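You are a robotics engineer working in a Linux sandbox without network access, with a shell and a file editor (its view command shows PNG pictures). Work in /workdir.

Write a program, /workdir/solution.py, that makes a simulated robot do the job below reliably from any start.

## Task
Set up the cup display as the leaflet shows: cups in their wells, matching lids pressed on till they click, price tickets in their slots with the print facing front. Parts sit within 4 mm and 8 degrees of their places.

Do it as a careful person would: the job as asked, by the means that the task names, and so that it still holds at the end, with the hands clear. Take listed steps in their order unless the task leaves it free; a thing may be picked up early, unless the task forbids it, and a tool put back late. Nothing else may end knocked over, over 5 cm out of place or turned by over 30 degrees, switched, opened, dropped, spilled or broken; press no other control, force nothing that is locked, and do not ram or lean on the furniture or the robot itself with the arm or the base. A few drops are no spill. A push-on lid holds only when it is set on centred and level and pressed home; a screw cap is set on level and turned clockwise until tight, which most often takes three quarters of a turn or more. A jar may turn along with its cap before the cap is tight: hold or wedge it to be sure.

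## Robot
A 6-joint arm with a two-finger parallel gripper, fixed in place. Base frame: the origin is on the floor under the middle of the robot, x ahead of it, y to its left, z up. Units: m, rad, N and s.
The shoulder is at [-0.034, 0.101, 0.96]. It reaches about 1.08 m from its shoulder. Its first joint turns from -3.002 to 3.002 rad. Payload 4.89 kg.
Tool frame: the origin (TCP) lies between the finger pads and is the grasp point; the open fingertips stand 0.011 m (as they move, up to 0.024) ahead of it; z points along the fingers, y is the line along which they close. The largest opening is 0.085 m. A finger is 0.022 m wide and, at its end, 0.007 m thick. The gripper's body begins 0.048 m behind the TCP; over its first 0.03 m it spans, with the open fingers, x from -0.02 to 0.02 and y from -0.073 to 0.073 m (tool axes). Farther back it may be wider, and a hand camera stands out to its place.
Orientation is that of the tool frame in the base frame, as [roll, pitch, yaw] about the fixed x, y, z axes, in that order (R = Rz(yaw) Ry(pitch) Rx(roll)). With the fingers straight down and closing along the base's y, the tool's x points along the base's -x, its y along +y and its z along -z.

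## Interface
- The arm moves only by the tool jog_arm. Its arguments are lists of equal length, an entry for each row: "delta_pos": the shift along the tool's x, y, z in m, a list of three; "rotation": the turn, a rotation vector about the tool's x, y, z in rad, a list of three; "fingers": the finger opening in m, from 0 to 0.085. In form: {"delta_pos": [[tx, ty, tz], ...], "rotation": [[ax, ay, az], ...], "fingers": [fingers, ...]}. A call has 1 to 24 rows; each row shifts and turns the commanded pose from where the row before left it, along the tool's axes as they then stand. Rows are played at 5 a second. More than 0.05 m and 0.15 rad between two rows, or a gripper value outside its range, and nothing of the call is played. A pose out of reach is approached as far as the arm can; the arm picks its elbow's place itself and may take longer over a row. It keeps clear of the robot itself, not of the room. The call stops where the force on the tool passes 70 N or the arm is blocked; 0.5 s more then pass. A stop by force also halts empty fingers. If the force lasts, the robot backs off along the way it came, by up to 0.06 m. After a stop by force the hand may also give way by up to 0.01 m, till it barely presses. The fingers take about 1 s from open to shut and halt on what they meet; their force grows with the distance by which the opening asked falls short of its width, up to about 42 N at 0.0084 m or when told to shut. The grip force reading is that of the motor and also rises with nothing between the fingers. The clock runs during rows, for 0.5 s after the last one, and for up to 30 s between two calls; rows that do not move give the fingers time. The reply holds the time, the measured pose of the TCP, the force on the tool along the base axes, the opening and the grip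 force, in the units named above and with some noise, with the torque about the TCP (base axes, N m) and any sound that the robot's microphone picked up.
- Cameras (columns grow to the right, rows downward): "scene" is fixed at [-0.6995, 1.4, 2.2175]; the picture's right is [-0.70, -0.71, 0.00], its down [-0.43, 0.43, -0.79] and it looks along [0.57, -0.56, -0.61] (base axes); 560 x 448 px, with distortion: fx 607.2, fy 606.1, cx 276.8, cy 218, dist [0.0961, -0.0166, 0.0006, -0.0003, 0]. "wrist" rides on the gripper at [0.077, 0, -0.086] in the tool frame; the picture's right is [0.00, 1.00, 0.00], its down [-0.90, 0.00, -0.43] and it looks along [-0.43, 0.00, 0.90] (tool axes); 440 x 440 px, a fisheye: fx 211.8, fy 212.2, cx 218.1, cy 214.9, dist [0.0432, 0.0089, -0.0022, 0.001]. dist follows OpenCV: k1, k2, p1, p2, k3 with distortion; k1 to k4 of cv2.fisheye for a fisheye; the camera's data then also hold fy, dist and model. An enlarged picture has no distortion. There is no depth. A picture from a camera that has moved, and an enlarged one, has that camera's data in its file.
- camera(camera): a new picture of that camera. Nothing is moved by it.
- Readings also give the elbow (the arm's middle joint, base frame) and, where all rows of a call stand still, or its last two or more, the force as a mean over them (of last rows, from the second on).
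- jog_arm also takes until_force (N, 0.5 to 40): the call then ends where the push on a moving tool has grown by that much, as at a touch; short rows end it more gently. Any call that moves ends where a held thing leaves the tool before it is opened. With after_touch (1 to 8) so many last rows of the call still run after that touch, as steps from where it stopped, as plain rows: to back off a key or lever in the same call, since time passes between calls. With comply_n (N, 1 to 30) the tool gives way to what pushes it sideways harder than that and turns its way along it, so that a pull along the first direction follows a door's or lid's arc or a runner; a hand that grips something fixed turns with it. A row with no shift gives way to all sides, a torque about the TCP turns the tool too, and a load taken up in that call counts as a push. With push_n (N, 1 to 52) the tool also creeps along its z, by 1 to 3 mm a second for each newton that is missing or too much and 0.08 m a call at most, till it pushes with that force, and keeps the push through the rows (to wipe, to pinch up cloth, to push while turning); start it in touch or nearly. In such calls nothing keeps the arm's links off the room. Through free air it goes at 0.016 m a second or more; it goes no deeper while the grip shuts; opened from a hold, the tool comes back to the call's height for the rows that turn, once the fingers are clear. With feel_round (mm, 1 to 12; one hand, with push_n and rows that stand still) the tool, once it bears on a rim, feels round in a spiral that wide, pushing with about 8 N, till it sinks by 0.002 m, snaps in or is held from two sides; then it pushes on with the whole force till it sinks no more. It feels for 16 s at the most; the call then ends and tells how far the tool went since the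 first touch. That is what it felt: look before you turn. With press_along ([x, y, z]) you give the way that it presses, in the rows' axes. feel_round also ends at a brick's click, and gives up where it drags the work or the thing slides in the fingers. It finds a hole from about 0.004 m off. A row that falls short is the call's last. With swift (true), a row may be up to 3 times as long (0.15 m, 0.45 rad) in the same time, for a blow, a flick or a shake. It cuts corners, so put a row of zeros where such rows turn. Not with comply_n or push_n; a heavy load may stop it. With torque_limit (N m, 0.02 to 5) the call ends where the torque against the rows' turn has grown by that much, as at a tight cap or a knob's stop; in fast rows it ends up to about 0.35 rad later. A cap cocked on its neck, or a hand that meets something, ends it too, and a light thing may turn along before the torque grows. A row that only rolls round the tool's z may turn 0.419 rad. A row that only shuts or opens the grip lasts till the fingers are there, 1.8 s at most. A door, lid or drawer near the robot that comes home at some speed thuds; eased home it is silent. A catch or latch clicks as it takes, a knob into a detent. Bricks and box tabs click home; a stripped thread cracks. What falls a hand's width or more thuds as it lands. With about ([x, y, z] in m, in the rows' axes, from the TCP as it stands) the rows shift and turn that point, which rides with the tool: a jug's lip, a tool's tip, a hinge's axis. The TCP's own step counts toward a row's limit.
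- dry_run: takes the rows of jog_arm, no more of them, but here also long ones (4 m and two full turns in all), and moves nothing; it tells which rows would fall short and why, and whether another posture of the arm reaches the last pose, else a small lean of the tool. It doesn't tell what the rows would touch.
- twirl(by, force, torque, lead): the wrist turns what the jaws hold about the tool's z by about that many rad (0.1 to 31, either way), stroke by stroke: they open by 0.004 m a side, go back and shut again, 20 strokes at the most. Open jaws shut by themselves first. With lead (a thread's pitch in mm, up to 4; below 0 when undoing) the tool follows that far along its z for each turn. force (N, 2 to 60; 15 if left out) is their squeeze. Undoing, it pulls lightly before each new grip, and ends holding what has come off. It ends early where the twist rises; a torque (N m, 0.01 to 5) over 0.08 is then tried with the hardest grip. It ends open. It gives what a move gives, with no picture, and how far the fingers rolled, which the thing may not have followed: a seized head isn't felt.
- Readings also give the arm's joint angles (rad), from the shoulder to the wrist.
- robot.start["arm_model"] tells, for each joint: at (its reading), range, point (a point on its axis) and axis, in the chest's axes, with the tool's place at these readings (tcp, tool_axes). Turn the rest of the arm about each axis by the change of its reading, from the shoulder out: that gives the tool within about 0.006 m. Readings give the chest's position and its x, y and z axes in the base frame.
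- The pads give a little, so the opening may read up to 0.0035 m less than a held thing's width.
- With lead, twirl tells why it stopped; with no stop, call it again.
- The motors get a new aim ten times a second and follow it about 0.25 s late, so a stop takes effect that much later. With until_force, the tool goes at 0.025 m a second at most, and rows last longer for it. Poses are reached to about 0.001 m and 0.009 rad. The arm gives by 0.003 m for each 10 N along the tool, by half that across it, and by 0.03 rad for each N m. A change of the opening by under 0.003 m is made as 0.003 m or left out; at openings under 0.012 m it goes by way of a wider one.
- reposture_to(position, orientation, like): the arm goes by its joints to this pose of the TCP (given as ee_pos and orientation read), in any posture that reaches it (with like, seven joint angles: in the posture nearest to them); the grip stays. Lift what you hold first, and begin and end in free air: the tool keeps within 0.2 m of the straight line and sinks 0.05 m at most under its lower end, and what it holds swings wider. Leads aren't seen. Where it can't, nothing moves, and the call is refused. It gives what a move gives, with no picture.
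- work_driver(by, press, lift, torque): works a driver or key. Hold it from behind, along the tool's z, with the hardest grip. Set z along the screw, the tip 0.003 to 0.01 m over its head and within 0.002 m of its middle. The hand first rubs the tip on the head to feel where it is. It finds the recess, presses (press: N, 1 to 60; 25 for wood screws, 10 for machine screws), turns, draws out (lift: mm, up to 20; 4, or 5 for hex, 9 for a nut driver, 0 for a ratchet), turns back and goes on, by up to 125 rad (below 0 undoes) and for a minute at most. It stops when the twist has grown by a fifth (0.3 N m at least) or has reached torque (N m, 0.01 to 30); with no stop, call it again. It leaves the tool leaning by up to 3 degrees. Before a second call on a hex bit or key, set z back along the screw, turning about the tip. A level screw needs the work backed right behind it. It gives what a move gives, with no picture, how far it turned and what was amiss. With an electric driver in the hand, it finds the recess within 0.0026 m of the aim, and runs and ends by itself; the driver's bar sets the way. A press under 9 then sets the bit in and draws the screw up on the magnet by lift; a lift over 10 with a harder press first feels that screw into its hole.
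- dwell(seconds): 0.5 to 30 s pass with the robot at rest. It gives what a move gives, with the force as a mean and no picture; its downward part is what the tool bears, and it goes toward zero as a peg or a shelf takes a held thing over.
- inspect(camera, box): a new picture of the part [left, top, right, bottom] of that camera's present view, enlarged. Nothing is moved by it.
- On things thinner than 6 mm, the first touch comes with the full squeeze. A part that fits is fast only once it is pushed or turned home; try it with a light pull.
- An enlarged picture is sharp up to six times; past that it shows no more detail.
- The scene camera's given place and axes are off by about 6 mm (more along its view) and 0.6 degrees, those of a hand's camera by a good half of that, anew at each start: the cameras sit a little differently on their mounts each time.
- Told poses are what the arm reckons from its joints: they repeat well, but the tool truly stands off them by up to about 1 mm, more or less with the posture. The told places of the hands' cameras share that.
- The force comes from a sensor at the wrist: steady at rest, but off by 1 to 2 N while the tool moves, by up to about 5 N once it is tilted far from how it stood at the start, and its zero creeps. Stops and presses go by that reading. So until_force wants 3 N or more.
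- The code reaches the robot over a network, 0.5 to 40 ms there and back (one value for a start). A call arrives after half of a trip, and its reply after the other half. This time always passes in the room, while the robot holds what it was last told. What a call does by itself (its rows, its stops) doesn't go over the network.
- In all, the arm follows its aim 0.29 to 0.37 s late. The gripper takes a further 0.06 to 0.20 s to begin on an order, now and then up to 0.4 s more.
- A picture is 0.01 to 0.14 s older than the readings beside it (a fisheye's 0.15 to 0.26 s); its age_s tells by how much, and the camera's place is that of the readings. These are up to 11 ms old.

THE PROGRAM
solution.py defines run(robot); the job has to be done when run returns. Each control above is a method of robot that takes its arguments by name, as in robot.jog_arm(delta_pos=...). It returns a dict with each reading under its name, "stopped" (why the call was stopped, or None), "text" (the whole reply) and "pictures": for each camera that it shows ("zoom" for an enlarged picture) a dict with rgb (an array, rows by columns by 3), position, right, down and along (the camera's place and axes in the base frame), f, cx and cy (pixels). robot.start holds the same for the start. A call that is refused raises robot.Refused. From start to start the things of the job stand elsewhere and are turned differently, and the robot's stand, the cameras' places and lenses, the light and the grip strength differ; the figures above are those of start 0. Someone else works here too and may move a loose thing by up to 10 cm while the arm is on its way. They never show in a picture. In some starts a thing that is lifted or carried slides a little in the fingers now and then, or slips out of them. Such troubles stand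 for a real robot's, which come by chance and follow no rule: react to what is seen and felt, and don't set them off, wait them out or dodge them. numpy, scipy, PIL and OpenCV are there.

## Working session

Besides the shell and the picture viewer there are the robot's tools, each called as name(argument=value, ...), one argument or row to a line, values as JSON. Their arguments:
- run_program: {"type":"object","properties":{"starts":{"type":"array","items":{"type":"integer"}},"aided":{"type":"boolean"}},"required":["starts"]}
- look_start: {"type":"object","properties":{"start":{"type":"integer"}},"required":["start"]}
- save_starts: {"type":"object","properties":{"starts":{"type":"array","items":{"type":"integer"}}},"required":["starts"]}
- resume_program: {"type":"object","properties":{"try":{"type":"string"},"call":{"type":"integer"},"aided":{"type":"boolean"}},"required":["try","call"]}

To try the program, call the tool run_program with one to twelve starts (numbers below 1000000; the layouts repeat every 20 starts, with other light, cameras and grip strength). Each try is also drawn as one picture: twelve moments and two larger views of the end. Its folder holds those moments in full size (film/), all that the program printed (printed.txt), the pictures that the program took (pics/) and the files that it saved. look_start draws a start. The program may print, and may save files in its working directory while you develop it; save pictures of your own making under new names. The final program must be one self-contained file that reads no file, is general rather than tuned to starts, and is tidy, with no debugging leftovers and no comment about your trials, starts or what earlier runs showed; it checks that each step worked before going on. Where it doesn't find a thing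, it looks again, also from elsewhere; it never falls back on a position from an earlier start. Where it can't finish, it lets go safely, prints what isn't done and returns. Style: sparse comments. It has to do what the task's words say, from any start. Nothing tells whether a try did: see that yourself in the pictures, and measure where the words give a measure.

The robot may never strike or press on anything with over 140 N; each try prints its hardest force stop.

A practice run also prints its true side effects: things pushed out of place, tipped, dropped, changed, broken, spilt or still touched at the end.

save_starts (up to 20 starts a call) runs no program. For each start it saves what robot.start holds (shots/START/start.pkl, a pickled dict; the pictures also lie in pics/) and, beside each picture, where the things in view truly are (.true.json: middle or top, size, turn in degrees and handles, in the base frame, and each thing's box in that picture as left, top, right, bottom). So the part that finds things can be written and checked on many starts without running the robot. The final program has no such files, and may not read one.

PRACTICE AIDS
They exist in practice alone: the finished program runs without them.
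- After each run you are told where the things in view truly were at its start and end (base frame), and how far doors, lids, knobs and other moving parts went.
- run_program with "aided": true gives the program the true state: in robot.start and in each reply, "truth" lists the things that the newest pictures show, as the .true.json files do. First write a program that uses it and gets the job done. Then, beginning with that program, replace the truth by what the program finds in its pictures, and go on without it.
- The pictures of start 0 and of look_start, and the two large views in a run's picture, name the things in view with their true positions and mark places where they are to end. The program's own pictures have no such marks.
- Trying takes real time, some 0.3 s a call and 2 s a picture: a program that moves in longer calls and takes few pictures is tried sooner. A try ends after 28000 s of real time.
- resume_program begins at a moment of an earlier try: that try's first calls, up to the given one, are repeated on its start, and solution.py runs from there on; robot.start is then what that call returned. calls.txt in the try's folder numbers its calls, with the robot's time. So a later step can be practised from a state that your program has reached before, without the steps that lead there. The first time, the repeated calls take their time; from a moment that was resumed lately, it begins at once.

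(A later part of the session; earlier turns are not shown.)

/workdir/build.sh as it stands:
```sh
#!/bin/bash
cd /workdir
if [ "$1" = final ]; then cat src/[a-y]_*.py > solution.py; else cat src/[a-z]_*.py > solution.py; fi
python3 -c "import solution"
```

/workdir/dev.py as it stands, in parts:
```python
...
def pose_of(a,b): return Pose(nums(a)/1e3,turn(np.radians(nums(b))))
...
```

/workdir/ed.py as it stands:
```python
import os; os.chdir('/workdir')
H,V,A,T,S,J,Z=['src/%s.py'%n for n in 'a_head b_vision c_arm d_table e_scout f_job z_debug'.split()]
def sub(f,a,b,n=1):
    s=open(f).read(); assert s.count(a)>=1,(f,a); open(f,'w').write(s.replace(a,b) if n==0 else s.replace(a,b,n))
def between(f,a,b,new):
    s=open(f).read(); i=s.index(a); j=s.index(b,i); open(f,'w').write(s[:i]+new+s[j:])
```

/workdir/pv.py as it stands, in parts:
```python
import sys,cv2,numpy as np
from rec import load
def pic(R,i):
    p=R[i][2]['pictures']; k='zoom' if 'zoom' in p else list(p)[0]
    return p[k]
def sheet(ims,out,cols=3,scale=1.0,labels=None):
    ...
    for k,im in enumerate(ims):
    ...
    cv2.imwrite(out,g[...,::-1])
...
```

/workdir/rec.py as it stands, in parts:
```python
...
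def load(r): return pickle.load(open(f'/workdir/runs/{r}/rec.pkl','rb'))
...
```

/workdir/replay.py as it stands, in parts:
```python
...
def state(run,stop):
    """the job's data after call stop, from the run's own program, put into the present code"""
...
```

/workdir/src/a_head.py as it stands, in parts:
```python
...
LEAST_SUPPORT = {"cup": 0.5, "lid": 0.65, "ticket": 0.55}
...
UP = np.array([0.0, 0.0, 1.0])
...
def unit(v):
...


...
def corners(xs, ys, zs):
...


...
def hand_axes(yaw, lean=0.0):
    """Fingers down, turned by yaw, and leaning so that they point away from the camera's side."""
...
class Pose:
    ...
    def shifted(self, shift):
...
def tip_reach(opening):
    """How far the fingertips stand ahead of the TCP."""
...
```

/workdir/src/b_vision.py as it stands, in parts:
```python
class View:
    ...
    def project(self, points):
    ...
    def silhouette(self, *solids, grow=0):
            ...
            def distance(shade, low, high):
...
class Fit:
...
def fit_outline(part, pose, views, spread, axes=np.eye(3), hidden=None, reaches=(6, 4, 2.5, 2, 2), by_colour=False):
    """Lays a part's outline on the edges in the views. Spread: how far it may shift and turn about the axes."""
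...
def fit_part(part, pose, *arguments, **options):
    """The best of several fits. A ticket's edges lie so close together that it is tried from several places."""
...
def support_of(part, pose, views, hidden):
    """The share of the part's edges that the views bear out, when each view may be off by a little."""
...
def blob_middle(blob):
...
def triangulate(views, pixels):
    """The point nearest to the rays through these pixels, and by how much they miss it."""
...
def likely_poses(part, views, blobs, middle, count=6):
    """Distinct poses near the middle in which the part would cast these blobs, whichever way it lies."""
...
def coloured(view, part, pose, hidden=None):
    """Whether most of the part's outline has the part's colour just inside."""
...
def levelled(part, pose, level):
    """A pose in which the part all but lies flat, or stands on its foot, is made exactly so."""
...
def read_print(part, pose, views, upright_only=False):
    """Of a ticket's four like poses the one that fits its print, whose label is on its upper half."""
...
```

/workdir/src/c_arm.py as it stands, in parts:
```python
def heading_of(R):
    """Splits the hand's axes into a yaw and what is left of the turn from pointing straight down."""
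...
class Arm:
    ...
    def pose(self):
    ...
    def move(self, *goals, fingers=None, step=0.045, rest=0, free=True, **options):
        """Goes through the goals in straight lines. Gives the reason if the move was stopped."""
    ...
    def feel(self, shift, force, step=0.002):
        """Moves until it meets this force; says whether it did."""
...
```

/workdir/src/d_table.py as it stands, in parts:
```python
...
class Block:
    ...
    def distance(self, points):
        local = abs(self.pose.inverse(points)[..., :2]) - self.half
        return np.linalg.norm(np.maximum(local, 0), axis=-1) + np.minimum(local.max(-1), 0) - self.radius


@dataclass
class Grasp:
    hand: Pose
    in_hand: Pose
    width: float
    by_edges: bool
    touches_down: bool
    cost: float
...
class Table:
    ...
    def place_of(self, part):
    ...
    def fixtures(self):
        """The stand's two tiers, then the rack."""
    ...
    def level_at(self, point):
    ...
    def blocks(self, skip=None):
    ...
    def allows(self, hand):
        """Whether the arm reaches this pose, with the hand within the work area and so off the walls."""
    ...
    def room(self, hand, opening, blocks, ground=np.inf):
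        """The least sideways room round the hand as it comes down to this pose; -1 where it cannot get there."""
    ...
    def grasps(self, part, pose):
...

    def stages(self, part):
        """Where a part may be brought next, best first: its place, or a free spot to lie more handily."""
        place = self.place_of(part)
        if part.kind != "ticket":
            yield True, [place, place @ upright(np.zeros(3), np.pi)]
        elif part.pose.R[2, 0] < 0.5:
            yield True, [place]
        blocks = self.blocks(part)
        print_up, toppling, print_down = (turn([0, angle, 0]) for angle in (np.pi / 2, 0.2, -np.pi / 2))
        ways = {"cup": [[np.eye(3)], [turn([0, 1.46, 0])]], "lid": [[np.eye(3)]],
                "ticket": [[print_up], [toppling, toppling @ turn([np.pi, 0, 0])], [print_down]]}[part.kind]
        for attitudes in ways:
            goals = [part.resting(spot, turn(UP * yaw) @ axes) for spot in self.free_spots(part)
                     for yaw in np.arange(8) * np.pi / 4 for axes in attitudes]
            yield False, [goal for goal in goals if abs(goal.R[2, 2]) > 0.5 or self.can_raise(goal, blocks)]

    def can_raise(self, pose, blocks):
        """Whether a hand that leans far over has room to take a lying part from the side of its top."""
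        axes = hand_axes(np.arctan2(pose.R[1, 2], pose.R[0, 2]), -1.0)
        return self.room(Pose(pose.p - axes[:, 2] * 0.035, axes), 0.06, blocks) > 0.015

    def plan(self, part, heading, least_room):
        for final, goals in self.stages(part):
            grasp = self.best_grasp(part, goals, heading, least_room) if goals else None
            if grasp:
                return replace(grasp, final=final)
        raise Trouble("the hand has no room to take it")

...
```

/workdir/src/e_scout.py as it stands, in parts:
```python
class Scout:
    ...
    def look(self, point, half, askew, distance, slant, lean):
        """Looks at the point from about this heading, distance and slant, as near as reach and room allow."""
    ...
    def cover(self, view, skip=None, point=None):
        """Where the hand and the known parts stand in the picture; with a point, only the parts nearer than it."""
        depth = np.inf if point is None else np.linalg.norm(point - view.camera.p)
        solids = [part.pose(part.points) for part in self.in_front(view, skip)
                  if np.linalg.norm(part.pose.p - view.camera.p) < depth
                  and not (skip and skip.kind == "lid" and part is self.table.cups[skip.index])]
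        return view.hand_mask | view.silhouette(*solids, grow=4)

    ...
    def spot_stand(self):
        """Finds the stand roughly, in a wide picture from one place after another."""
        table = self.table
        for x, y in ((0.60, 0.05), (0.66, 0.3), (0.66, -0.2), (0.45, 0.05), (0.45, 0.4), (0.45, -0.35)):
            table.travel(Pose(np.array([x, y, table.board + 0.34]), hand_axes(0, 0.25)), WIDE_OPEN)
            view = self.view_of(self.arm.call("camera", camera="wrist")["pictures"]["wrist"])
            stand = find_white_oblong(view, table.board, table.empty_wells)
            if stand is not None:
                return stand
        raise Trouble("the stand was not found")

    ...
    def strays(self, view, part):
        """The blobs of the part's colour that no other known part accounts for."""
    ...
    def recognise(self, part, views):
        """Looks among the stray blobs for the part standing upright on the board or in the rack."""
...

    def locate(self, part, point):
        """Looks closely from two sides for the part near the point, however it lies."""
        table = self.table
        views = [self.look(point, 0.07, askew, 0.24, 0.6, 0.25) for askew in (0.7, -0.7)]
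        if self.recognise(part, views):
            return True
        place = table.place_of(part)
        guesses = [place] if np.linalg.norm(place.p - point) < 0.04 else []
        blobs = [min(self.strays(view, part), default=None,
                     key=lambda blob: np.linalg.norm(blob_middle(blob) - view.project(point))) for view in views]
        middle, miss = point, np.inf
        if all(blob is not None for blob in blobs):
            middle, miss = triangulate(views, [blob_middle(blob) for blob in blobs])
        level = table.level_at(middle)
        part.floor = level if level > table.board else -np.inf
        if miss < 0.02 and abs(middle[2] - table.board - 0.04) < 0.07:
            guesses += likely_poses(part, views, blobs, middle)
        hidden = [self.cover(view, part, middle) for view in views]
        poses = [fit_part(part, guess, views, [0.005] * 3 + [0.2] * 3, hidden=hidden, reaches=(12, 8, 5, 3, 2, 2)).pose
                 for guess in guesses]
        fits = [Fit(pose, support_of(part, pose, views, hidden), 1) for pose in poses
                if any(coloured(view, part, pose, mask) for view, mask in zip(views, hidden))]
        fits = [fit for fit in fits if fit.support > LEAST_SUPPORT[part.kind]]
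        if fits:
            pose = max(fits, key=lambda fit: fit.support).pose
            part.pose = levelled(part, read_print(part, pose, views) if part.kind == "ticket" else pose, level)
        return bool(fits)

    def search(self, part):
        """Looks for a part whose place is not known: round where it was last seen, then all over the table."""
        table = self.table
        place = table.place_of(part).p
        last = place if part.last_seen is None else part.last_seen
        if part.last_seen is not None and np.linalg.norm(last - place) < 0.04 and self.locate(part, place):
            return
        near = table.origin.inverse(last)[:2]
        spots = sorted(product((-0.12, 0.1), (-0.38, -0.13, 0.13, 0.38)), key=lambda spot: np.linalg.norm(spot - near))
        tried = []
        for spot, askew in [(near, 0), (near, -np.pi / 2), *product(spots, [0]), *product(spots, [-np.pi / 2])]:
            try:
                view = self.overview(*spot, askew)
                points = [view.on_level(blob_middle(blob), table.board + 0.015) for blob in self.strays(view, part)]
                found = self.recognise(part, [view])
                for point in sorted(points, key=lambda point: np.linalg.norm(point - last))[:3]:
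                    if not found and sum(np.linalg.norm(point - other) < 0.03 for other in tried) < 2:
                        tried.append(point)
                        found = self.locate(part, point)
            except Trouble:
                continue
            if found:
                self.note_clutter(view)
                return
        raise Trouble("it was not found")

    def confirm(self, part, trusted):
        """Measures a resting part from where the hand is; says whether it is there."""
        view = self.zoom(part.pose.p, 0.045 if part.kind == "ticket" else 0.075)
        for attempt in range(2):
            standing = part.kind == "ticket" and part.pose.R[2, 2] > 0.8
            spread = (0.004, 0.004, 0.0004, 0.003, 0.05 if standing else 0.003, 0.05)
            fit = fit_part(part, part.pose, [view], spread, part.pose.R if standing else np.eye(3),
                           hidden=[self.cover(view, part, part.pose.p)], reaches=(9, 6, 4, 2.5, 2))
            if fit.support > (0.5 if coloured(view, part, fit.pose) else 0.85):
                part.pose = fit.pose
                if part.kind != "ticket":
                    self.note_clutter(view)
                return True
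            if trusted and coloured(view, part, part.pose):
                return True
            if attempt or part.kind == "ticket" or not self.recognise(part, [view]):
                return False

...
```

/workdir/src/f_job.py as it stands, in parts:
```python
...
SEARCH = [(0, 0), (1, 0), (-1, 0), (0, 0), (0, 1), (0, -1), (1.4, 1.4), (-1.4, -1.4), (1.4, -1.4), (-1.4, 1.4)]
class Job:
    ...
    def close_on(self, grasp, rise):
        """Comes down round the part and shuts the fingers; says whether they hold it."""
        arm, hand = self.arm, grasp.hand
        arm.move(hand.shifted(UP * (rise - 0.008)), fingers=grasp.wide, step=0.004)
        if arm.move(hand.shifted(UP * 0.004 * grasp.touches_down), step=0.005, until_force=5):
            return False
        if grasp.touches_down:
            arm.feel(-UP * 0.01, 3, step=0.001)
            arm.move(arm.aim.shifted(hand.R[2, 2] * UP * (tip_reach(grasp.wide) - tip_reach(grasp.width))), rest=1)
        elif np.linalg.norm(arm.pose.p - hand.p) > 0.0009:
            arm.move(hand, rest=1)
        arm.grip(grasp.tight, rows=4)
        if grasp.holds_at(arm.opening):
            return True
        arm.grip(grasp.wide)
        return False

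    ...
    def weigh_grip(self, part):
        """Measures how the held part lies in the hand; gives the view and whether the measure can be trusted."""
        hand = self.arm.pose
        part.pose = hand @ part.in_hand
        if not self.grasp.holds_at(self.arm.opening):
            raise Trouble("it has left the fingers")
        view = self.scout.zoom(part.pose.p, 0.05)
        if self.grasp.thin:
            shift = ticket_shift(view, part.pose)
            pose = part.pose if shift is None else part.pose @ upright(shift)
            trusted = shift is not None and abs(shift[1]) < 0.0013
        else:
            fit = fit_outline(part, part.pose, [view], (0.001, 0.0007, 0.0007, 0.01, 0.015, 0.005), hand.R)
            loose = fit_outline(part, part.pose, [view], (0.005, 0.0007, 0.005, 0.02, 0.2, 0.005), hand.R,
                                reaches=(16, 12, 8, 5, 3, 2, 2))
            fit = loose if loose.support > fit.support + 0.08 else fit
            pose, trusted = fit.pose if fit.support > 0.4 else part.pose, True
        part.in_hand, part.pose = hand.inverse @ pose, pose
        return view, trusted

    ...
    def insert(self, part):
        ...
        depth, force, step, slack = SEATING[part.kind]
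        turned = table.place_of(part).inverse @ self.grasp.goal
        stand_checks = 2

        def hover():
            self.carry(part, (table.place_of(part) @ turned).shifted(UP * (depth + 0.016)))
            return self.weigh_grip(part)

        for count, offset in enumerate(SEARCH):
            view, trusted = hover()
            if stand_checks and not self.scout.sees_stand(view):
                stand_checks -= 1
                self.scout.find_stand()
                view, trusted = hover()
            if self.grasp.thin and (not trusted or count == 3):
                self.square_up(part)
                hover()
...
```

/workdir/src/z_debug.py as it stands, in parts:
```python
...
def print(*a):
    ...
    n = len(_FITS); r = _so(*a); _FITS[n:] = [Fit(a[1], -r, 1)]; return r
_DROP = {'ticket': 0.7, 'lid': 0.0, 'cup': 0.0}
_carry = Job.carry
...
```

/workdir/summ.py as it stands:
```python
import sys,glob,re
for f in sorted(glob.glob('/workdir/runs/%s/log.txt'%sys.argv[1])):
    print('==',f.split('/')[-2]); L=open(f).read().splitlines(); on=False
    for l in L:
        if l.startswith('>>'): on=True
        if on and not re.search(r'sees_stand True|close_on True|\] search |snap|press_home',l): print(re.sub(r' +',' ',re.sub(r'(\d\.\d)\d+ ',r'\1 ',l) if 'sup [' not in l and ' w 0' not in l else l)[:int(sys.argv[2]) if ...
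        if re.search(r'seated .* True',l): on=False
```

```bash
cd /workdir && cat > t19.py <<'E'
from dev import *
from replay import state
job,R,cal=state('015_start5',389); tb=job.table; p=tb.tickets[0]
p.pose=pose_of('507.42 262.72 735.34','-0.2 -90 0.2'); p.floor=-np.inf
bl=tb.blocks(p); bottom=p.pose(p.points)[:,2].min()
beside=[b for b in bl if b.top>bottom+0.002]
gs=[g for g in tb.grasps(p,p.pose) if tb.room(g.hand,g.wide,beside,bottom)>0.002]
print([ (q.name,(q.home.p[:2]*1e3).round()) for q in tb.cups+tb.lids], tb.stand.p)
for final,goals in tb.stages(p):
    print(final,len(goals))
    for goal in goals[:16]:
        o=[]
        for g in gs:
            h=goal@g.in_hand.inverse
            if h.R[2,2]<-0.45: o.append('%.0f/%.0f:%s%.0f'%(np.degrees(heading_of(h.R)[0]),np.degrees(np.arccos(-h.R[2,2])),'' if tb.allows(h) else 'X',tb.room(h,g.slack,bl,bottom)*1e3))
        print('  ',(goal.p*1e3).round(),o[:6])
E
python3 t19.py; python3 pv.py 3 0.7 015_start5 $(python3 - <<'E'
from rec import load
R=load('015_start5'); print(*[i for i,r in enumerate(R) if r[0]=='inspect'][5:10:4], 389)
E
)
```

```text
[('yellow cup', array([556., 490.])), ('red cup', array([471., 407.])), ('green cup', array([640., 408.])), ('orange cup', array([471., 490.])), ('blue cup', array([641., 490.])), ('purple cup', array([556., 407.])), ('yellow lid', array([ 466., -228.])), ('red lid', array([ 632., -246.])), ('green lid', array([ 553., -143.])), ('orange lid', array([ 640., -143.])), ('blue lid', array([ 449., -146.])), ('purple lid', array([ 553., -228.]))] [0.62 0.13 0.73]
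False 3
   [ 466. -228.  735.] []
   [ 449. -146.  735.] []
   [ 449. -146.  735.] []
False 48
   [ 466. -228.  752.] []
   [ 466. -228.  752.] ['-180/58:X-1000', '-180/58:X-1000']
   [ 466. -228.  752.] []
   [ 466. -228.  752.] ['-135/58:-1000', '-135/58:-1000']
   [ 466. -228.  752.] []
   [ 466. -228.  752.] ['-90/58:-1000', '-90/58:-1000']
   [ 466. -228.  752.] []
   [ 466. -228.  752.] ['-45/58:-1000', '-45/58:-1000']
   [ 466. -228.  752.] []
   [ 466. -228.  752.] ['0/58:-1000', '0/58:-1000']
   [ 466. -228.  752.] []
   [ 466. -228.  752.] ['45/58:X-1000', '45/58:X-1000']
   [ 466. -228.  752.] []
   [ 466. -228.  752.] ['90/58:X-1000', '90/58:X-1000']
   [ 466. -228.  752.] []
   [ 466. -228.  752.] ['135/58:X-1000', '135/58:X-1000']
False 3
   [ 466. -228.  735.] ['-180/0:X-1000', '-180/6:X-1000', '-180/11:X-1000', '-180/17:X-1000', '-180/26:X-1000', '-180/0:X-1000']
   [ 449. -146.  735.] ['135/0:X-1000', '135/6:X-1000', '135/11:X-1000', '135/17:X-1000', '135/26:X-1000', '135/0:X-1000']
   [ 449. -146.  735.] ['-180/0:X-1000', '-180/6:X-1000', '-180/11:X-1000', '-180/17:X-1000', '-180/26:X-1000', '-180/0:X-1000']
```

View /workdir/tmp/v.png

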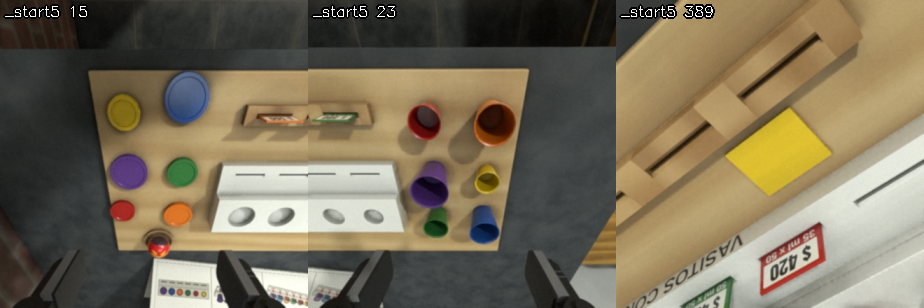

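```bash
cd /workdir && python3 - <<'E'
from ed import *
between(T,'    def can_raise(self','    def plan(self','''    def can_raise(self, pose, blocks):
        """Whether a hand that leans far over has room to take a lying part, so as to turn it up."""
        top = np.arctan2(pose.R[1, 2], pose.R[0, 2])
        print_down = pose.R[2, 0] > 0.5
        ways = [hand_axes(top, 0.75), hand_axes(top + np.pi, 0.75)] if print_down else [hand_axes(top, -1.0)]
        return any(self.room(Pose(pose.p - axes[:, 2] * 0.035, axes), 0.06, blocks) > 0.015 for axes in ways)

''')
sub(T,'''[:3]

    def stages''','''[:5]

    def stages''')
# fixtures hide what lies low behind them
sub(T,'''        return np.linalg.norm(np.maximum(local, 0), axis=-1) + np.minimum(local.max(-1), 0) - self.radius
''','''        return np.linalg.norm(np.maximum(local, 0), axis=-1) + np.minimum(local.max(-1), 0) - self.radius

    def solid(self, bottom):
        x, y = self.half
        return self.pose(corners((-x, x), (-y, y), np.array([bottom, self.top]) - self.pose.p[2]))

    def screens(self, point, eye):
        """Whether it stands between the eye and a point that is beside it and lower."""
        return point[2] < self.top and 0 < self.distance(point + 0.003 * unit(eye - point)) < self.distance(point) - 0.0003
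''')
sub(S,'''        return view.hand_mask | view.silhouette(*solids, grow=4)''','''        if point is not None:
            solids += [block.solid(table.board) for block in table.fixtures() if block.screens(point, view.camera.p)]
        return view.hand_mask | view.silhouette(*solids, grow=4)''')
sub(S,'''        depth = np.inf if point is None''','''        table = self.table
        depth = np.inf if point is None''')
sub(S,'''part is self.table.cups[skip.index])]''','''part is table.cups[skip.index])]''')
sub(S,'''with a point, only the parts nearer than it.''','''with a point, only what is before it.''')
between(S,'    def locate(self','    def search(self','''    def locate(self, part, point):
        """Looks closely from three sides for the part near the point, however it lies."""
        table = self.table
        views = [self.look(point, 0.07, askew, 0.24, 0.55, 0.2) for askew in (1.3, 0, -1.3)]
        if self.recognise(part, views):
            return True
        place = table.place_of(part)
        guesses = [place] if np.linalg.norm(place.p - point) < 0.04 else []
        blobs = [min(self.strays(view, part), default=None,
                     key=lambda blob: np.linalg.norm(blob_middle(blob) - view.project(point))) for view in views]
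        seeing, blobs = [view for view, blob in zip(views, blobs) if blob is not None], [b for b in blobs if b is not None]
        middle, miss = triangulate(seeing, [blob_middle(blob) for blob in blobs]) if len(blobs) > 1 else (point, np.inf)
        level = table.level_at(middle)
        part.floor = level if level > table.board else -np.inf
        if miss < 0.025 and abs(middle[2] - table.board - 0.04) < 0.07:
            guesses += likely_poses(part, seeing, blobs, middle)
        hidden = [self.cover(view, part, middle) for view in views]
        poses = [fit_part(part, guess, views, [0.005] * 3 + [0.2] * 3, hidden=hidden, reaches=(12, 8, 5, 3, 2, 2)).pose
                 for guess in guesses]
        fits = [Fit(pose, support_of(part, pose, views, hidden), 1) for pose in poses
                if pose(part.points)[:, 2].min() > table.board - 0.003
                and any(coloured(view, part, pose, mask) for view, mask in zip(views, hidden))]
        fits = [fit for fit in fits if fit.support > LEAST_SUPPORT[part.kind]]
        if fits:
            pose = max(fits, key=lambda fit: fit.support).pose
            part.pose = levelled(part, read_print(part, pose, views) if part.kind == "ticket" else pose, level)
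        return bool(fits)

''')
sub(S,'''            spread = (0.004, 0.004, 0.0004, 0.003, 0.05 if standing else 0.003, 0.05)
''','''            spread = (0.004, 0.004, 0.0004, 0.003, 0.05 if standing else 0.003, 0.05)
            if part.kind == "ticket" and not standing:
                spread = (0.004, 0.004, 0.00002, 0.0002, 0.0002, 0.05)
''')
sub(J,'''        if arm.move(hand.shifted(UP * 0.004 * grasp.touches_down), step=0.005, until_force=5):
            return False
        if grasp.touches_down:
            arm.feel(-UP * 0.01, 3, step=0.001)
''','''        if arm.move(hand.shifted(UP * 0.007 * grasp.touches_down), step=0.005, until_force=5):
            return False
        if grasp.touches_down:
            arm.feel(-UP * 0.013, 3, step=0.001)
''')
sub(J,'''            fit = fit_outline(part, part.pose, [view], (0.001, 0.0007, 0.0007, 0.01, 0.015, 0.005), hand.R)
            loose = fit_outline(part, part.pose, [view], (0.005, 0.0007, 0.005, 0.02, 0.2, 0.005), hand.R,
''','''            roll = 0.02 if self.grasp.by_edges else 0.005
            fit = fit_outline(part, part.pose, [view], (0.001, 0.0007, 0.0007, 0.01, 0.015, roll), hand.R)
            loose = fit_outline(part, part.pose, [view], (0.005, 0.0007, 0.005, 0.02, 0.2, roll), hand.R,
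''')
sub(J,'''enumerate(SEARCH):''','''enumerate(SEARCH[:4] if self.grasp.by_edges else SEARCH):''')
E
python3 t19.py | tail -12; grep -n "tip_reach" src/*.py; python3 -c "
from dev import *
print([round(tip_reach(w)*1e3,1) for w in (0.002,0.014,0.044,0.054,0.07,0.085)])"
```

```text
   [ 449. -146.  735.] ['90/0:-0', '90/6:5', '90/11:1', '90/17:-5', '90/26:-10', '90/0:9']
   [ 449. -146.  735.] ['-90/0:18', '-90/6:12', '-90/11:17', '-90/17:22', '-90/26:24', '-90/0:9']
   [ 553. -228.  735.] ['0/0:50', '0/6:50', '0/11:50', '0/17:50', '0/26:50', '0/0:50']
   [ 553. -228.  735.] ['135/0:X-1000', '135/6:X-1000', '135/11:X-1000', '135/17:X-1000', '135/26:X-1000', '135/0:X-1000']
   [ 553. -228.  735.] ['-180/0:X-1000', '-180/6:X-1000', '-180/11:X-1000', '-180/17:X-1000', '-180/26:X-1000', '-180/0:X-1000']
   [ 553. -228.  735.] ['-45/0:50', '-45/6:50', '-45/11:50', '-45/17:50', '-45/26:50', '-45/0:50']
   [ 553. -143.  735.] ['45/0:19', '45/6:26', '45/11:25', '45/17:25', '45/26:19', '45/0:26']
   [ 553. -143.  735.] ['90/0:40', '90/6:45', '90/11:41', '90/17:30', '90/26:25', '90/0:50']
   [ 553. -143.  735.] ['-135/0:34', '-135/6:25', '-135/11:26', '-135/17:27', '-135/26:29', '-135/0:26']
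   [ 553. -143.  735.] ['-90/0:50', '-90/6:49', '-90/11:50', '-90/17:50', '-90/26:50', '-90/0:50']
   [471. 490. 735.] ['135/0:15', '135/6:16', '135/11:15', '135/17:15', '135/26:14', '135/0:17']
   [471. 490. 735.] ['-45/0:21', '-45/6:19', '-45/11:21', '-45/17:23', '-45/26:27', '-45/0:17']
src/a_head.py:117:def tip_reach(opening):
src/a_head.py:124:    tip, y = tip_reach(opening), opening / 2
src/d_table.py:215:                hand = Pose(tip - z * tip_reach(width), np.stack([x, across, z], 1))
src/f_job.py:55:            arm.move(arm.aim.shifted(hand.R[2, 2] * UP * (tip_reach(grasp.wide) - tip_reach(grasp.width))), rest=1)
src/f_job.py:165:        hand = Pose(lid.pose(UP * LID_HEIGHT / 2) + UP * (tip_reach(0.02) + 0.004), hand_axes(table.facing - np.pi / 2))
[np.float64(23.8), np.float64(24.0), np.float64(21.6), np.float64(19.9), np.float64(16.0), np.float64(10.7)]
```

```bash
cd /workdir && python3 - <<'E'
from ed import *
sub(T,'''"lid": [[np.eye(3)]],''','''"lid": [[np.eye(3)], [print_up]],''')
sub(Z,"_DROP = {'ticket': 0.7, 'lid': 0.0, 'cup': 0.0}","_DROP = {'ticket': 0.5, 'lid': 0.5, 'cup': 0.0}")
E
./build.sh
```

```text
(no output)
```

run_program(
  starts=[3,5,7,11],
)

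```text
start 3: the program ran to its end; ended at 760 s after 467 calls; force stops 0; side effects: none; picture: runs/016_start3/film.png
truly, at the start (base frame, m): yellow cup middle [0.705, 0.34, 0.749], turned -90.0 degrees; red cup middle [0.62, 0.257, 0.752], turned -90.0 degrees; green cup middle [0.782, 0.272, 0.754], turned -169.0 degrees; orange cup middle [0.62, 0.34, 0.757], turned -90.0 degrees; blue cup middle [0.79, 0.34, 0.76], turned -90.0 degrees; purple cup middle [0.705, 0.257, 0.762], turned -90.0 degrees; yellow price ticket middle [0.617, 0.015, 0.752], turned -90.0 degrees; red price ticket middle [0.617, -0.116, 0.752], turned -90.0 degrees; green price ticket middle [0.617, 0.145, 0.752], turned -90.0 degrees; orange price ticket middle [0.617, -0.181, 0.752], turned -90.0 degrees; blue price ticket middle [0.617, -0.051, 0.752], turned -90.0 degrees; purple price ticket middle [0.617, 0.08, 0.752], turned -90.0 degrees; yellow lid middle [0.615, -0.378, 0.737], turned -90.0 degrees; red lid middle [0.795, -0.364, 0.737], turned -81.0 degrees; green lid middle [0.702, -0.293, 0.737], turned -90.0 degrees; orange lid middle [0.789, -0.293, 0.737], turned -90.0 degrees
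truly, at the end (base frame, m): yellow cup middle [0.77, 0.151, 0.771], turned -90.0 degrees; red cup middle [0.771, 0.083, 0.774], turned -89.0 degrees; green cup middle [0.771, 0.016, 0.776], turned -169.0 degrees; orange cup middle [0.77, -0.053, 0.779], turned -91.0 degrees; blue cup middle [0.77, -0.12, 0.782], turned -90.0 degrees; purple cup middle [0.772, -0.187, 0.784], turned -89.0 degrees; yellow price ticket middle [0.701, 0.151, 0.755], turned -90.0 degrees; red price ticket middle [0.701, 0.084, 0.755], turned -90.0 degrees; green price ticket middle [0.701, 0.017, 0.755], turned -90.0 degrees; orange price ticket middle [0.701, -0.051, 0.755], turned -90.0 degrees; blue price ticket middle [0.701, -0.119, 0.755], turned -90.0 degrees; purple price ticket middle [0.701, -0.187, 0.755], turned -90.0 degrees; yellow lid middle [0.77, 0.151, 0.787], turned 180.0 degrees; red lid middle [0.771, 0.083, 0.792], turned -39.0 degrees; green lid middle [0.771, 0.016, 0.797], turned -90.0 degrees; orange lid middle [0.77, -0.053, 0.803], turned -142.0 degrees
blue lid: INJECTED drop at -0.32
blue lid: it has left the fingers
green lid: INJECTED drop at -0.37
yellow lid: INJECTED drop at 0.59
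red ticket: INJECTED drop at -0.20
yellow ticket: INJECTED drop at 0.18
The display is set up.

start 5: the program ran to its end; ended at 671 s after 412 calls; force stops 0; side effects: none; picture: runs/016_start5/film.png
truly, at the start (base frame, m): yellow cup middle [0.555, 0.49, 0.749], turned -90.0 degrees; red cup middle [0.47, 0.407, 0.752], turned -90.0 degrees; green cup middle [0.64, 0.407, 0.754], turned -90.0 degrees; orange cup middle [0.47, 0.49, 0.757], turned -90.0 degrees; blue cup middle [0.64, 0.49, 0.76], turned -90.0 degrees; purple cup middle [0.555, 0.407, 0.762], turned -90.0 degrees; yellow price ticket middle [0.467, 0.165, 0.752], turned -90.0 degrees; red price ticket middle [0.467, 0.034, 0.752], turned -90.0 degrees; green price ticket middle [0.467, 0.295, 0.752], turned -90.0 degrees; orange price ticket middle [0.467, -0.031, 0.752], turned -90.0 degrees; blue price ticket middle [0.467, 0.099, 0.752], turned -90.0 degrees; purple price ticket middle [0.467, 0.23, 0.752], turned -90.0 degrees; yellow lid middle [0.465, -0.228, 0.737], turned -90.0 degrees; red lid middle [0.631, -0.246, 0.737], turned 141.0 degrees; green lid middle [0.552, -0.143, 0.737], turned -90.0 degrees; orange lid middle [0.639, -0.143, 0.737], turned -90.0 degrees
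truly, at the end (base frame, m): yellow cup middle [0.62, 0.301, 0.771], turned -90.0 degrees; red cup middle [0.621, 0.233, 0.774], turned -90.0 degrees; green cup middle [0.621, 0.166, 0.776], turned -90.0 degrees; orange cup middle [0.622, 0.098, 0.779], turned -89.0 degrees; blue cup middle [0.62, 0.031, 0.782], turned -87.0 degrees; purple cup middle [0.622, -0.039, 0.784], turned -91.0 degrees; yellow price ticket middle [0.551, 0.301, 0.755], turned -90.0 degrees; red price ticket middle [0.551, 0.234, 0.755], turned -90.0 degrees; green price ticket middle [0.551, 0.166, 0.755], turned -90.0 degrees; orange price ticket middle [0.552, 0.098, 0.755], turned -90.0 degrees; blue price ticket middle [0.551, 0.03, 0.755], turned -90.0 degrees; purple price ticket middle [0.551, -0.037, 0.755], turned -90.0 degrees; yellow lid middle [0.62, 0.301, 0.787], turned -90.0 degrees; red lid middle [0.621, 0.233, 0.792], turned 141.0 degrees; green lid middle [0.621, 0.166, 0.797], turned -88.0 degrees; orange lid middle [0.622, 0.098, 0.803], turned -129.0 degrees
purple lid: INJECTED drop at 0.18
yellow lid: INJECTED drop at -0.34
orange ticket: INJECTED drop at 0.53
green ticket: INJECTED drop at 0.33
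red ticket: INJECTED drop at -0.02
The display is set up.

start 7: the program ran to its end; ended at 2217 s after 1196 calls; force stops 0; side effects: none; picture: runs/016_start7/film.png
truly, at the start (base frame, m): yellow cup middle [0.7, 0.402, 0.749], turned -145.0 degrees; red cup middle [0.62, 0.307, 0.752], turned -90.0 degrees; green cup middle [0.79, 0.307, 0.754], turned -90.0 degrees; orange cup middle [0.62, 0.39, 0.757], turned -90.0 degrees; blue cup middle [0.79, 0.39, 0.76], turned -90.0 degrees; purple cup middle [0.691, 0.304, 0.762], turned 12.0 degrees; yellow price ticket middle [0.617, 0.065, 0.752], turned -90.0 degrees; red price ticket middle [0.617, -0.066, 0.752], turned -90.0 degrees; green price ticket middle [0.617, 0.195, 0.752], turned -90.0 degrees; orange price ticket middle [0.617, -0.131, 0.752], turned -90.0 degrees; blue price ticket middle [0.617, -0.001, 0.752], turned -90.0 degrees; purple price ticket middle [0.617, 0.13, 0.752], turned -90.0 degrees; yellow lid middle [0.615, -0.328, 0.737], turned -90.0 degrees; red lid middle [0.789, -0.328, 0.737], turned -90.0 degrees; green lid middle [0.702, -0.243, 0.737], turned -90.0 degrees; orange lid middle [0.789, -0.243, 0.737], turned -90.0 degrees
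truly, at the end (base frame, m): yellow cup middle [0.771, 0.202, 0.771], turned -144.0 degrees; red cup middle [0.77, 0.134, 0.774], turned -90.0 degrees; green cup middle [0.771, 0.067, 0.776], turned -90.0 degrees; orange cup middle [0.771, -0.001, 0.779], turned -90.0 degrees; blue cup middle [0.77, -0.069, 0.782], turned -90.0 degrees; purple cup middle [0.772, -0.136, 0.784], turned 13.0 degrees; yellow price ticket middle [0.701, 0.202, 0.755], turned -90.0 degrees; red price ticket middle [0.701, 0.134, 0.755], turned -90.0 degrees; green price ticket middle [0.701, 0.067, 0.755], turned -90.0 degrees; orange price ticket middle [0.619, 0.393, 0.733], turned 179.0 degrees; blue price ticket middle [0.701, -0.069, 0.755], turned -90.0 degrees; purple price ticket middle [0.701, -0.137, 0.755], turned -89.0 degrees; yellow lid middle [0.771, 0.202, 0.787], turned -90.0 degrees; red lid middle [0.77, 0.134, 0.792], turned -80.0 degrees; green lid middle [0.771, 0.067, 0.797], turned -90.0 degrees; orange lid middle [0.771, -0.001, 0.803], turned -130.0 degrees
green lid: INJECTED drop at -0.47
purple ticket: INJECTED drop at 0.14
purple ticket: it could not be taken
orange ticket: INJECTED drop at 0.13
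orange ticket: it could not be taken
yellow ticket: INJECTED drop at -0.17
purple ticket: it could not be taken
orange ticket: it could not be taken
orange ticket: it could not be taken
orange ticket: it could not be taken
orange ticket: it could not be taken
orange ticket: it could not be taken
orange ticket: it could not be taken
Not done: orange ticket

start 11: the program ran to its end; ended at 1252 s after 800 calls; force stops 0; side effects: none; picture: runs/016_start11/film.png
truly, at the start (base frame, m): yellow cup middle [0.705, 0.49, 0.749], turned -90.0 degrees; red cup middle [0.637, 0.407, 0.752], turned -27.0 degrees; green cup middle [0.79, 0.407, 0.754], turned -90.0 degrees; orange cup middle [0.62, 0.49, 0.757], turned -90.0 degrees; blue cup middle [0.79, 0.49, 0.76], turned -90.0 degrees; purple cup middle [0.705, 0.407, 0.762], turned -90.0 degrees; yellow price ticket middle [0.617, 0.165, 0.752], turned -90.0 degrees; red price ticket middle [0.617, 0.034, 0.752], turned -90.0 degrees; green price ticket middle [0.617, 0.295, 0.752], turned -90.0 degrees; orange price ticket middle [0.617, -0.031, 0.752], turned -90.0 degrees; blue price ticket middle [0.617, 0.099, 0.752], turned -90.0 degrees; purple price ticket middle [0.617, 0.23, 0.752], turned -90.0 degrees; yellow lid middle [0.597, -0.247, 0.737], turned 138.0 degrees; red lid middle [0.789, -0.228, 0.737], turned -90.0 degrees; green lid middle [0.702, -0.143, 0.737], turned -90.0 degrees; orange lid middle [0.789, -0.143, 0.737], turned -90.0 degrees
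truly, at the end (base frame, m): yellow cup middle [0.772, 0.302, 0.771], turned -91.0 degrees; red cup middle [0.77, 0.234, 0.774], turned -26.0 degrees; green cup middle [0.772, 0.166, 0.776], turned -89.0 degrees; orange cup middle [0.772, 0.098, 0.779], turned -90.0 degrees; blue cup middle [0.772, 0.03, 0.782], turned -90.0 degrees; purple cup middle [0.772, -0.038, 0.784], turned -89.0 degrees; yellow price ticket middle [0.701, 0.301, 0.755], turned -90.0 degrees; red price ticket middle [0.701, 0.233, 0.755], turned -90.0 degrees; green price ticket middle [0.701, 0.166, 0.755], turned -90.0 degrees; orange price ticket middle [0.701, 0.099, 0.755], turned -90.0 degrees; blue price ticket middle [0.701, 0.03, 0.755], turned -90.0 degrees; purple price ticket middle [0.701, -0.038, 0.755], turned -90.0 degrees; yellow lid middle [0.772, 0.302, 0.787], turned 147.0 degrees; red lid middle [0.77, 0.234, 0.792], turned -177.0 degrees; green lid middle [0.772, 0.166, 0.797], turned -89.0 degrees; orange lid middle [0.772, 0.098, 0.803], turned -140.0 degrees
purple lid: INJECTED drop at 0.36
blue lid: INJECTED drop at 0.69
blue lid: the hand has no room to take it
green lid: INJECTED drop at -0.29
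red lid: INJECTED drop at 0.06
blue lid: the hand has no room to take it
blue lid: it meets nothing
blue ticket: INJECTED drop at -0.08
red ticket: INJECTED drop at 0.07
blue lid: it does not go in
blue lid: it does not go in
blue lid: it does not go in
blue lid: it does not go in
Not done: blue lid
```

```bash
cd /workdir && python3 summ.py '016_start7' 175 | head -60; echo; python3 summ.py '016_start11' 175 | grep -v "weigh_grip" | head -60
```

```text
== 016_start7
>> green lid: INJECTED drop at -0.47
 [171 264s] confirm green lid True sup [0.96] [ 709.71 -243.53 739.42] [0. 0. 0.5]
 [174 270s] pick green lid w 0.0496 f 32 yaw -90 lean 0 final True in_hand [ 0.31 0. 17.68] [-127.3 -127.3 0. ]
 [176 274s] weigh_grip True w 0.0496 sup [0.98, 0.98] change [ 0.09 0.26 -0.26] [-0.1 -0.7 -0. ]
 [179 279s] sink short 0.8 off [-0. -0.53] F [0.6, -1.0, 0.9]
 [184 285s] seated green lid True sup 0.9 [-0.2 0.7 -0.68] [-0.4 -0.2 0. ]
>> purple ticket: INJECTED drop at 0.14
 [234 368s] locate purple ticket at [645.91 74.86 750.32] True sup [0.38, 0.36, 0.3, 0.89, 0.88, 0.89, 0.89, 0.45, 0.88, -1.0, -1.0, -1.0, -1.0, -1.0] [653.93 77.04 736.32] [-
 [236 373s] confirm purple ticket True sup [0.79] [652.91 77.03 734.32] [-0.1 90. 0.1]
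 [241 384s] pick purple ticket w 0.0441 f 10 yaw 0 lean -0 final False in_hand [ 0.33 -0. 18.28] [ -0. -90. -0.]
 [243 388s] weigh_grip True w 0.0441 sup [1.0, 0.91] change [-1.07 0.04 0.47] [-0. 0.6 -0.1]
 [247 396s] set_down [ 616.0 -242.3 736.32] [ 69.3 69.3 -69.3]
 [256 411s] locate purple ticket at [ 606.96 -240.84 750.32] True sup [0.27, 0.3, 0.33, 0.9, 0.9, 0.9, 0.9, 0.9, 0.9, -1.0, -1.0, -1.0, -1.0, -1.0, -1.0] [ 616.47 -242. 736.32
 [258 416s] confirm purple ticket True sup [0.77] [ 616.21 -243.48 734.32] [ 71. 66.6 -66.9]
 [264 427s] close_on False w 0.0540 rise 53
 [273 444s] locate purple ticket at [ 616.21 -243.48 734.32] True sup [0.33, 0.24, 0.34, 0.91, 0.9, 0.91, 0.9, 0.3, 0.91, -1.0, -1.0, -1.0, -1.0, -1.0] [ 617.94 -241.11 736.32
 [275 449s] confirm purple ticket True sup [0.68] [ 617.86 -242.72 734.32] [ 66.7 72.3 -70.9]
 [281 460s] close_on False w 0.0540 rise 53
 [290 476s] locate purple ticket at [ 617.86 -242.72 734.32] True sup [0.33, 0.25, 0.34, 0.97, 0.97, 0.97, 0.97, 0.3, 0.97, -0.99, -0.99, -0.99, -0.99, -0.99] [ 616.7 -240.91 
 [292 481s] confirm purple ticket False sup [0.66] [ 616.27 -240.27 734.32] [ 71.1 66.6 -67. ]
 [301 497s] locate purple ticket at [ 607.05 -240.86 750.32] True sup [0.26, 0.32, 0.33, 0.78, 0.78, 0.78, 0.78, 0.78, 0.78, -0.78, -0.77, -0.78, -0.77, -0.78, -0.77] [ 616.64
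 [303 502s] confirm purple ticket False sup [0.67] [ 616.64 -240.31 734.32] [ 67.3 72. -71.5]
 [312 517s] locate purple ticket at [ 607.44 -240.81 750.32] True sup [0.32, 0.32, 0.35, 1.0, 1.0, 1.0, 1.0, 1.0, 1.0, -1.0, -1.0, -1.0, -1.0, -1.0, -1.0] [ 616.69 -240.92 736
 [314 521s] confirm purple ticket True sup [0.8] [ 616.29 -242.48 734.32] [ 71. 66.7 -66.9]
 [320 532s] close_on False w 0.0540 rise 53
 [329 549s] locate purple ticket at [ 616.29 -242.48 734.32] True sup [0.35, 0.26, 0.34, 0.87, 0.87, 0.87, 0.87, 0.3, 0.87, -0.99, -0.99, -0.99, -1.0, -0.99] [ 617.69 -240.37 
 [331 554s] confirm purple ticket False sup [0.66] [ 617.15 -240.2 734.32] [ 70.7 66.8 -66.6]
 [340 570s] locate purple ticket at [ 607.59 -240.09 750.32] True sup [0.27, 0.3, 0.34, 0.9, 0.9, 0.9, 0.9, 0.9, 0.9, -1.0, -1.0, -1.0, -1.0, -1.0, -1.0] [ 617.86 -240.59 736.
 [342 575s] confirm purple ticket False sup [0.68] [ 617.32 -240.14 734.32] [ 67. 72.2 -71.2]
>> purple ticket: it could not be taken
 [344 577s] confirm blue ticket True sup [0.98] [617.32 -0.87 755.02] [ 0.1 -0. 0.1]
 [347 583s] pick blue ticket w 0.0021 f 33 yaw -90 lean 0 final True in_hand [ 0.43 -0. 30.38] [-127.3 -127.3 0.1]
 [349 586s] weigh_grip True w 0.0021 sup [] change [-0.31 0.1 0. ] [-0. -0. -0.]
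 [354 591s] sink short 8.9 off [ 0.3 -0.03] F [-0.4, -0.7, 0.1]
 [357 594s] weigh_grip True w 0.0021 sup [] change [ 0.16 0.1 -0. ] [ 0. -0. 0.]
 [362 600s] sink short -0.5 off [-0.1 0.05] F [0.0, 0.1, 0.8]
 [367 610s] seated blue ticket True sup 1.0 [ 0.0 0.4 -1.07] [-0. -0.1 0.1]
>> orange ticket: INJECTED drop at 0.13
 [385 640s] locate orange ticket at [ 645.69 -111.76 750.32] True sup [0.38, 0.61, 0.37, 0.31, 0.89, 0.89, 0.89, 0.88, 0.48, 0.89, -0.86, -0.86, -0.84, -0.86, -0.86] [ 654.96 
 [387 646s] confirm orange ticket True sup [0.78] [ 655.77 -113.03 736.32] [-0.1 90. 0.1]
 [392 656s] pick orange ticket w 0.0441 f 12 yaw 0 lean 0 final False in_hand [-0.47 -0. 18.18] [ -0. -90. -0.]
 [394 662s] weigh_grip True w 0.0441 sup [0.99, 0.99] change [-0.15 0.22 0.62] [-0. 0.6 -0.3]
 [398 669s] set_down [620.2 390.6 736.32] [ 69.3 69.3 -69.3]
 [406 682s] locate orange ticket at [611.15 392.76 750.32] True sup [0.32, 0.27, 0.35, 0.83, 0.82, 0.83, 0.82, 0.83, 0.82, -0.84, -0.84, -0.84, -0.84, -0.84, -0.84] [620.85 39
 [408 688s] confirm orange ticket False sup [0.68] [620.33 392.85 734.32] [ 69.6 69.1 -69.6]
 [417 704s] locate orange ticket at [611.14 392.49 750.32] True sup [0.34, 0.3, 0.36, 0.94, 0.94, 0.94, 0.94, 0.94, 0.94, -0.95, -0.95, -0.95, -0.95, -0.95, -0.95] [620.53 392
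 [419 708s] confirm orange ticket False sup [0.68] [620.37 393.21 734.32] [ 71.3 66.4 -67.2]
 [428 724s] locate orange ticket at [611.46 392.67 750.32] True sup [0.27, 0.28, 0.35, 0.95, 0.9, 0.95, 0.9, 0.89, 0.34, -0.95, -0.96, -0.95, -0.96, -0.96] [620.85 392.15 736.
 [430 729s] confirm orange ticket False sup [0.68] [620.38 392.85 734.32] [ 69.5 69.1 -69.5]
 [439 746s] locate orange ticket at [611.7 392.78 750.32] True sup [0.3, 0.27, 0.36, 0.82, 0.82, 0.82, 0.82, 0.82, 0.82, -0.84, -0.84, -0.96, -0.84, -0.84, -0.83] [620.86 392.
 [441 751s] confirm orange ticket False sup [0.68] [620.38 392.83 734.32] [ 69.6 69.1 -69.6]
 [450 767s] locate orange ticket at [611.25 392.7 750.32] True sup [0.31, 0.29, 0.36, 0.88, 0.88, 0.88, 0.89, 0.87, 0.87, -0.96, -0.87, -0.96, -0.96, -0.86, -0.86] [620.93 391
 [452 772s] confirm orange ticket False sup [0.68] [620.48 392.99 734.32] [ 69.6 69.1 -69.6]
 [461 788s] locate orange ticket at [611.77 392.98 750.32] True sup [0.29, 0.26, 0.36, 0.86, 0.78, 0.86, 0.78, 0.78, 0.78, -0.92, -0.81, -0.92, -0.81, -0.81, -0.81] [620.86 39
 [463 794s] confirm orange ticket False sup [0.68] [620.53 393.05 734.32] [ 67.8 71.7 -72. ]
 [472 810s] locate orange ticket at [611.39 392.62 750.32] True sup [0.3, 0.27, 0.36, 0.81, 0.81, 0.81, 0.8, 0.8, 0.8, -0.83, -0.83, -0.84, -0.84, -0.83, -0.84] [620.8 392.48 
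 [474 816s] confirm orange ticket False sup [0.68] [620.35 392.92 734.32] [ 67.8 71.7 -71.9]
>> orange ticket: it could not be taken
 [477 820s] confirm green ticket True sup [0.98] [617.17 195.14 755.06] [ 0. -0. 0.1]

== 016_start11
>> purple lid: INJECTED drop at 0.36
 [124 198s] confirm purple lid True sup [0.49] [ 731.62 -154.48 738.97] [ 0. 0. -0.3]
 [127 204s] pick purple lid w 0.0595 f 28 yaw -20 lean -0 final True in_hand [ 0.08 -0. 15.8 ] [-127.3 -127.3 0. ]
 [132 213s] sink short 1.2 off [ 0.7 -0.58] F [-0.5, 0.4, 2.5]
 [137 220s] seated purple lid True sup 0.9 [-0.5 -0.6 -0. ] [-0.4 -0.1 0. ]
>> blue lid: INJECTED drop at 0.69
 [153 249s] locate blue lid at [771.77 29.39 809.74] False sup [0.44, 0.28, 0.32, 0.54, 0.48, 0.51, 0.29, -0.15] None
 [157 255s] confirm blue lid True sup [0.53] [675.88 -13.72 738.96] [0. 0. 0.3]
>> blue lid: the hand has no room to take it
 [160 260s] confirm orange lid True sup [0.98] [ 790.59 -143.01 738.67] [-0. -0. -0.1]
 [163 266s] pick orange lid w 0.0532 f 29 yaw -40 lean -0 final True in_hand [-0.28 0. 17.53] [127.3 127.3 0. ]
 [168 274s] sink short 0.3 off [0.8 0.23] F [0.4, 0.6, 2.3]
 [173 281s] seated orange lid True sup 0.9 [ 0.4 0.2 -0.79] [-0.4 -0.2 -0. ]
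>> green lid: INJECTED drop at -0.29
 [187 308s] confirm green lid True sup [0.97] [ 703.58 -142.57 738.47] [ 0. -0. 0.6]
 [190 314s] pick green lid w 0.0497 f 28 yaw -90 lean -0 final True in_hand [ 0.33 -0. 18.73] [-127.3 -127.3 0. ]
 [197 325s] sink short 0.4 off [ 0.1 -0.23] F [0.2, 0.2, 1.4]
 [202 332s] seated green lid True sup 0.9 [ 0.2 0.0 -0.74] [-0.7 -0.4 0. ]
>> red lid: INJECTED drop at 0.06
 [217 359s] confirm red lid True sup [0.91] [ 789.71 -195.27 738.77] [-0. -0. 0.7]
 [220 365s] pick red lid w 0.0456 f 25 yaw 0 lean -0 final True in_hand [ 0.25 0. 19.53] [127.3 127.3 0. ]
 [225 374s] sink short 0.7 off [-0.0 0.2 ] F [0.4, 0.8, 2.2]
 [230 381s] seated red lid True sup 0.9 [-0.4 0.4 -0.6 ] [-0.8 -0.2 0. ]
>> blue lid: the hand has no room to take it
 [248 415s] confirm blue lid True sup [0.51] [677.09 -13.52 738.98] [0. 0. 0.5]
 [252 423s] pick blue lid w 0.0560 f 25 yaw 0 lean 17 final True in_hand [ 0.51 0. 25.33] [-118. -118. 17.8]
>> blue lid: it meets nothing
 [264 447s] set_down [ 616.0 -142.6 738.94] [-0. 0.1 0.2]
 [267 452s] confirm purple ticket True sup [0.92] [618.03 229.77 754.11] [ 0. 0.2 -0. ]
 [270 457s] pick purple ticket w 0.0020 f 23 yaw -90 lean 0 final True in_hand [-0.03 0. 29.79] [-127.3 -127.3 0.1]
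 [277 468s] sink short -0.0 off [-0.3 -0.4] F [0.3, 0.3, 1.5]
 [282 478s] seated purple ticket True sup 0.9 [-0.2 -0.0 -0.8 ] [-0. -0.1 -0.1]
>> blue ticket: INJECTED drop at -0.08
 [296 504s] confirm blue ticket True sup [1.0] [618.26 98.56 754.61] [-0.1 -0.1 0.2]
 [299 509s] pick blue ticket w 0.0020 f 22 yaw -90 lean -0 final True in_hand [ 0.36 0. 30.09] [127.3 127.3 0.1]
 [304 517s] sink short 0.2 off [-0.2 -0.21] F [1.0, 0.7, 1.7]
 [309 527s] seated blue ticket True sup 0.9 [-0.0 0.3 -0.63] [-0.1 -0.1 0.2]
>> red ticket: INJECTED drop at 0.07
 [359 618s] locate red ticket at [647.47 58.5 749.39] True sup [0.34, 0.4, 0.34, 0.93, 0.93, 0.94, 0.93, 0.4, 0.38, -1.0, -1.0, -1.0, -1.0] [655.47 56.65 735.39] [ 1.6 90. -1.
 [361 623s] confirm red ticket True sup [0.95] [656.23 56.71 735.39] [ 1.4 90. -1.4]
 [366 634s] pick red ticket w 0.0439 f 10 yaw -2 lean -0 final False in_hand [-0.12 0. 19.01] [ 0. -90. 0.]
 [372 648s] set_down [621.2 490.3 735.39] [ 69.3 69.3 -69.3]
 [380 661s] locate red ticket at [612.49 490.95 749.39] True sup [0.28, 0.3, 0.38, 0.87, 0.87, 0.87, 0.87, 0.87, 0.87, -0.96, -0.96, -0.96, -0.96, -0.96, -0.96] [621.46 490.83
 [382 667s] confirm red ticket True sup [0.8] [620.84 489.78 733.39] [ 71. 66.6 -66.9]
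 [388 678s] close_on False w 0.0540 rise 71
 [397 696s] locate red ticket at [620.84 489.78 733.39] True sup [0.38, 0.31, 0.34, 0.9, 0.9, 0.9, 0.89, 0.33, 0.91, -0.97, -0.97, -0.97, -0.97, -0.97] [622.92 491.33 735.39] 
 [399 702s] confirm red ticket True sup [0.76] [622.13 490.28 733.39] [ 70.4 67.1 -66.2]
 [405 713s] close_on False w 0.0540 rise 71
 [414 731s] locate red ticket at [622.13 490.28 733.39] True sup [0.38, 0.3, 0.38, 0.95, 0.94, 0.95, 0.94, 0.33, 0.41, -0.98, -0.98, -0.98, -0.98] [624.79 491.98 735.39] [ 68.
 [416 736s] confirm red ticket True sup [0.78] [624.2 490.86 733.39] [ 69.7 67.5 -65.5]
 [422 748s] close_on False w 0.0540 rise 71
 [431 765s] locate red ticket at [624.2 490.86 733.39] True sup [0.3, 0.24, 0.43, 0.85, 0.85, 0.85, 0.85, 0.34, 0.84, -0.98, -0.98, -0.98, -0.98, -0.98] [626.59 492.41 735.39]
 [433 771s] confirm red ticket True sup [0.74] [626.18 491.64 733.39] [ 67.3 70.5 -67.3]
 [438 781s] pick red ticket w 0.0439 f 11 yaw -88 lean -63 final True in_hand [-5.38 0. 30.24] [ 0. -153. 0.]
 [444 794s] sink short -1.2 off [-0.0 -0.3 ] F [0.3, 0.5, 2.2]
 [448 799s] seated red ticket True sup 1.0 [ 0.1 -0.4 -0.63] [-0.1 0. 0.1]
>> blue lid: it does not go in
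 [558 945s] set_down [ 616.0 -142.6 738.93] [-0. -0.1 0. ]
 [563 955s] confirm blue lid True sup [0.89] [ 616.71 -143.18 739.32] [-0. 0. 0.3]Traceback (most recent call last):
  File "/workdir/summ.py", line 6, in <module>
    if on and not re.search(r'sees_stand True|close_on True|\] search |snap|press_home',l): print(re.sub(r' +',' ',re.sub(r'(\d\.\d)\d+ ',r'\1 ',l) if 'sup [' not in l and ' w 0' not in l else l)[:int(sys.argv[2]) if len(sys.argv)>2 else 170])
                                                                                            ~~~~~^^^^^^^^^^^^^^^^^^^^^^^^^^^^^^^^^^^^^^^^^^^^^^^^^^^^^^^^^^^^^^^^^^^^^^^^^^^^^^^^^^^^^^^^^^^^^^^^^^^^^^^^^^^^^^^^^^^^^^^^^^^^^^^^^^^^^^^^^^^^^^^^^^
BrokenPipeError: [Errno 32] Broken pipe
```

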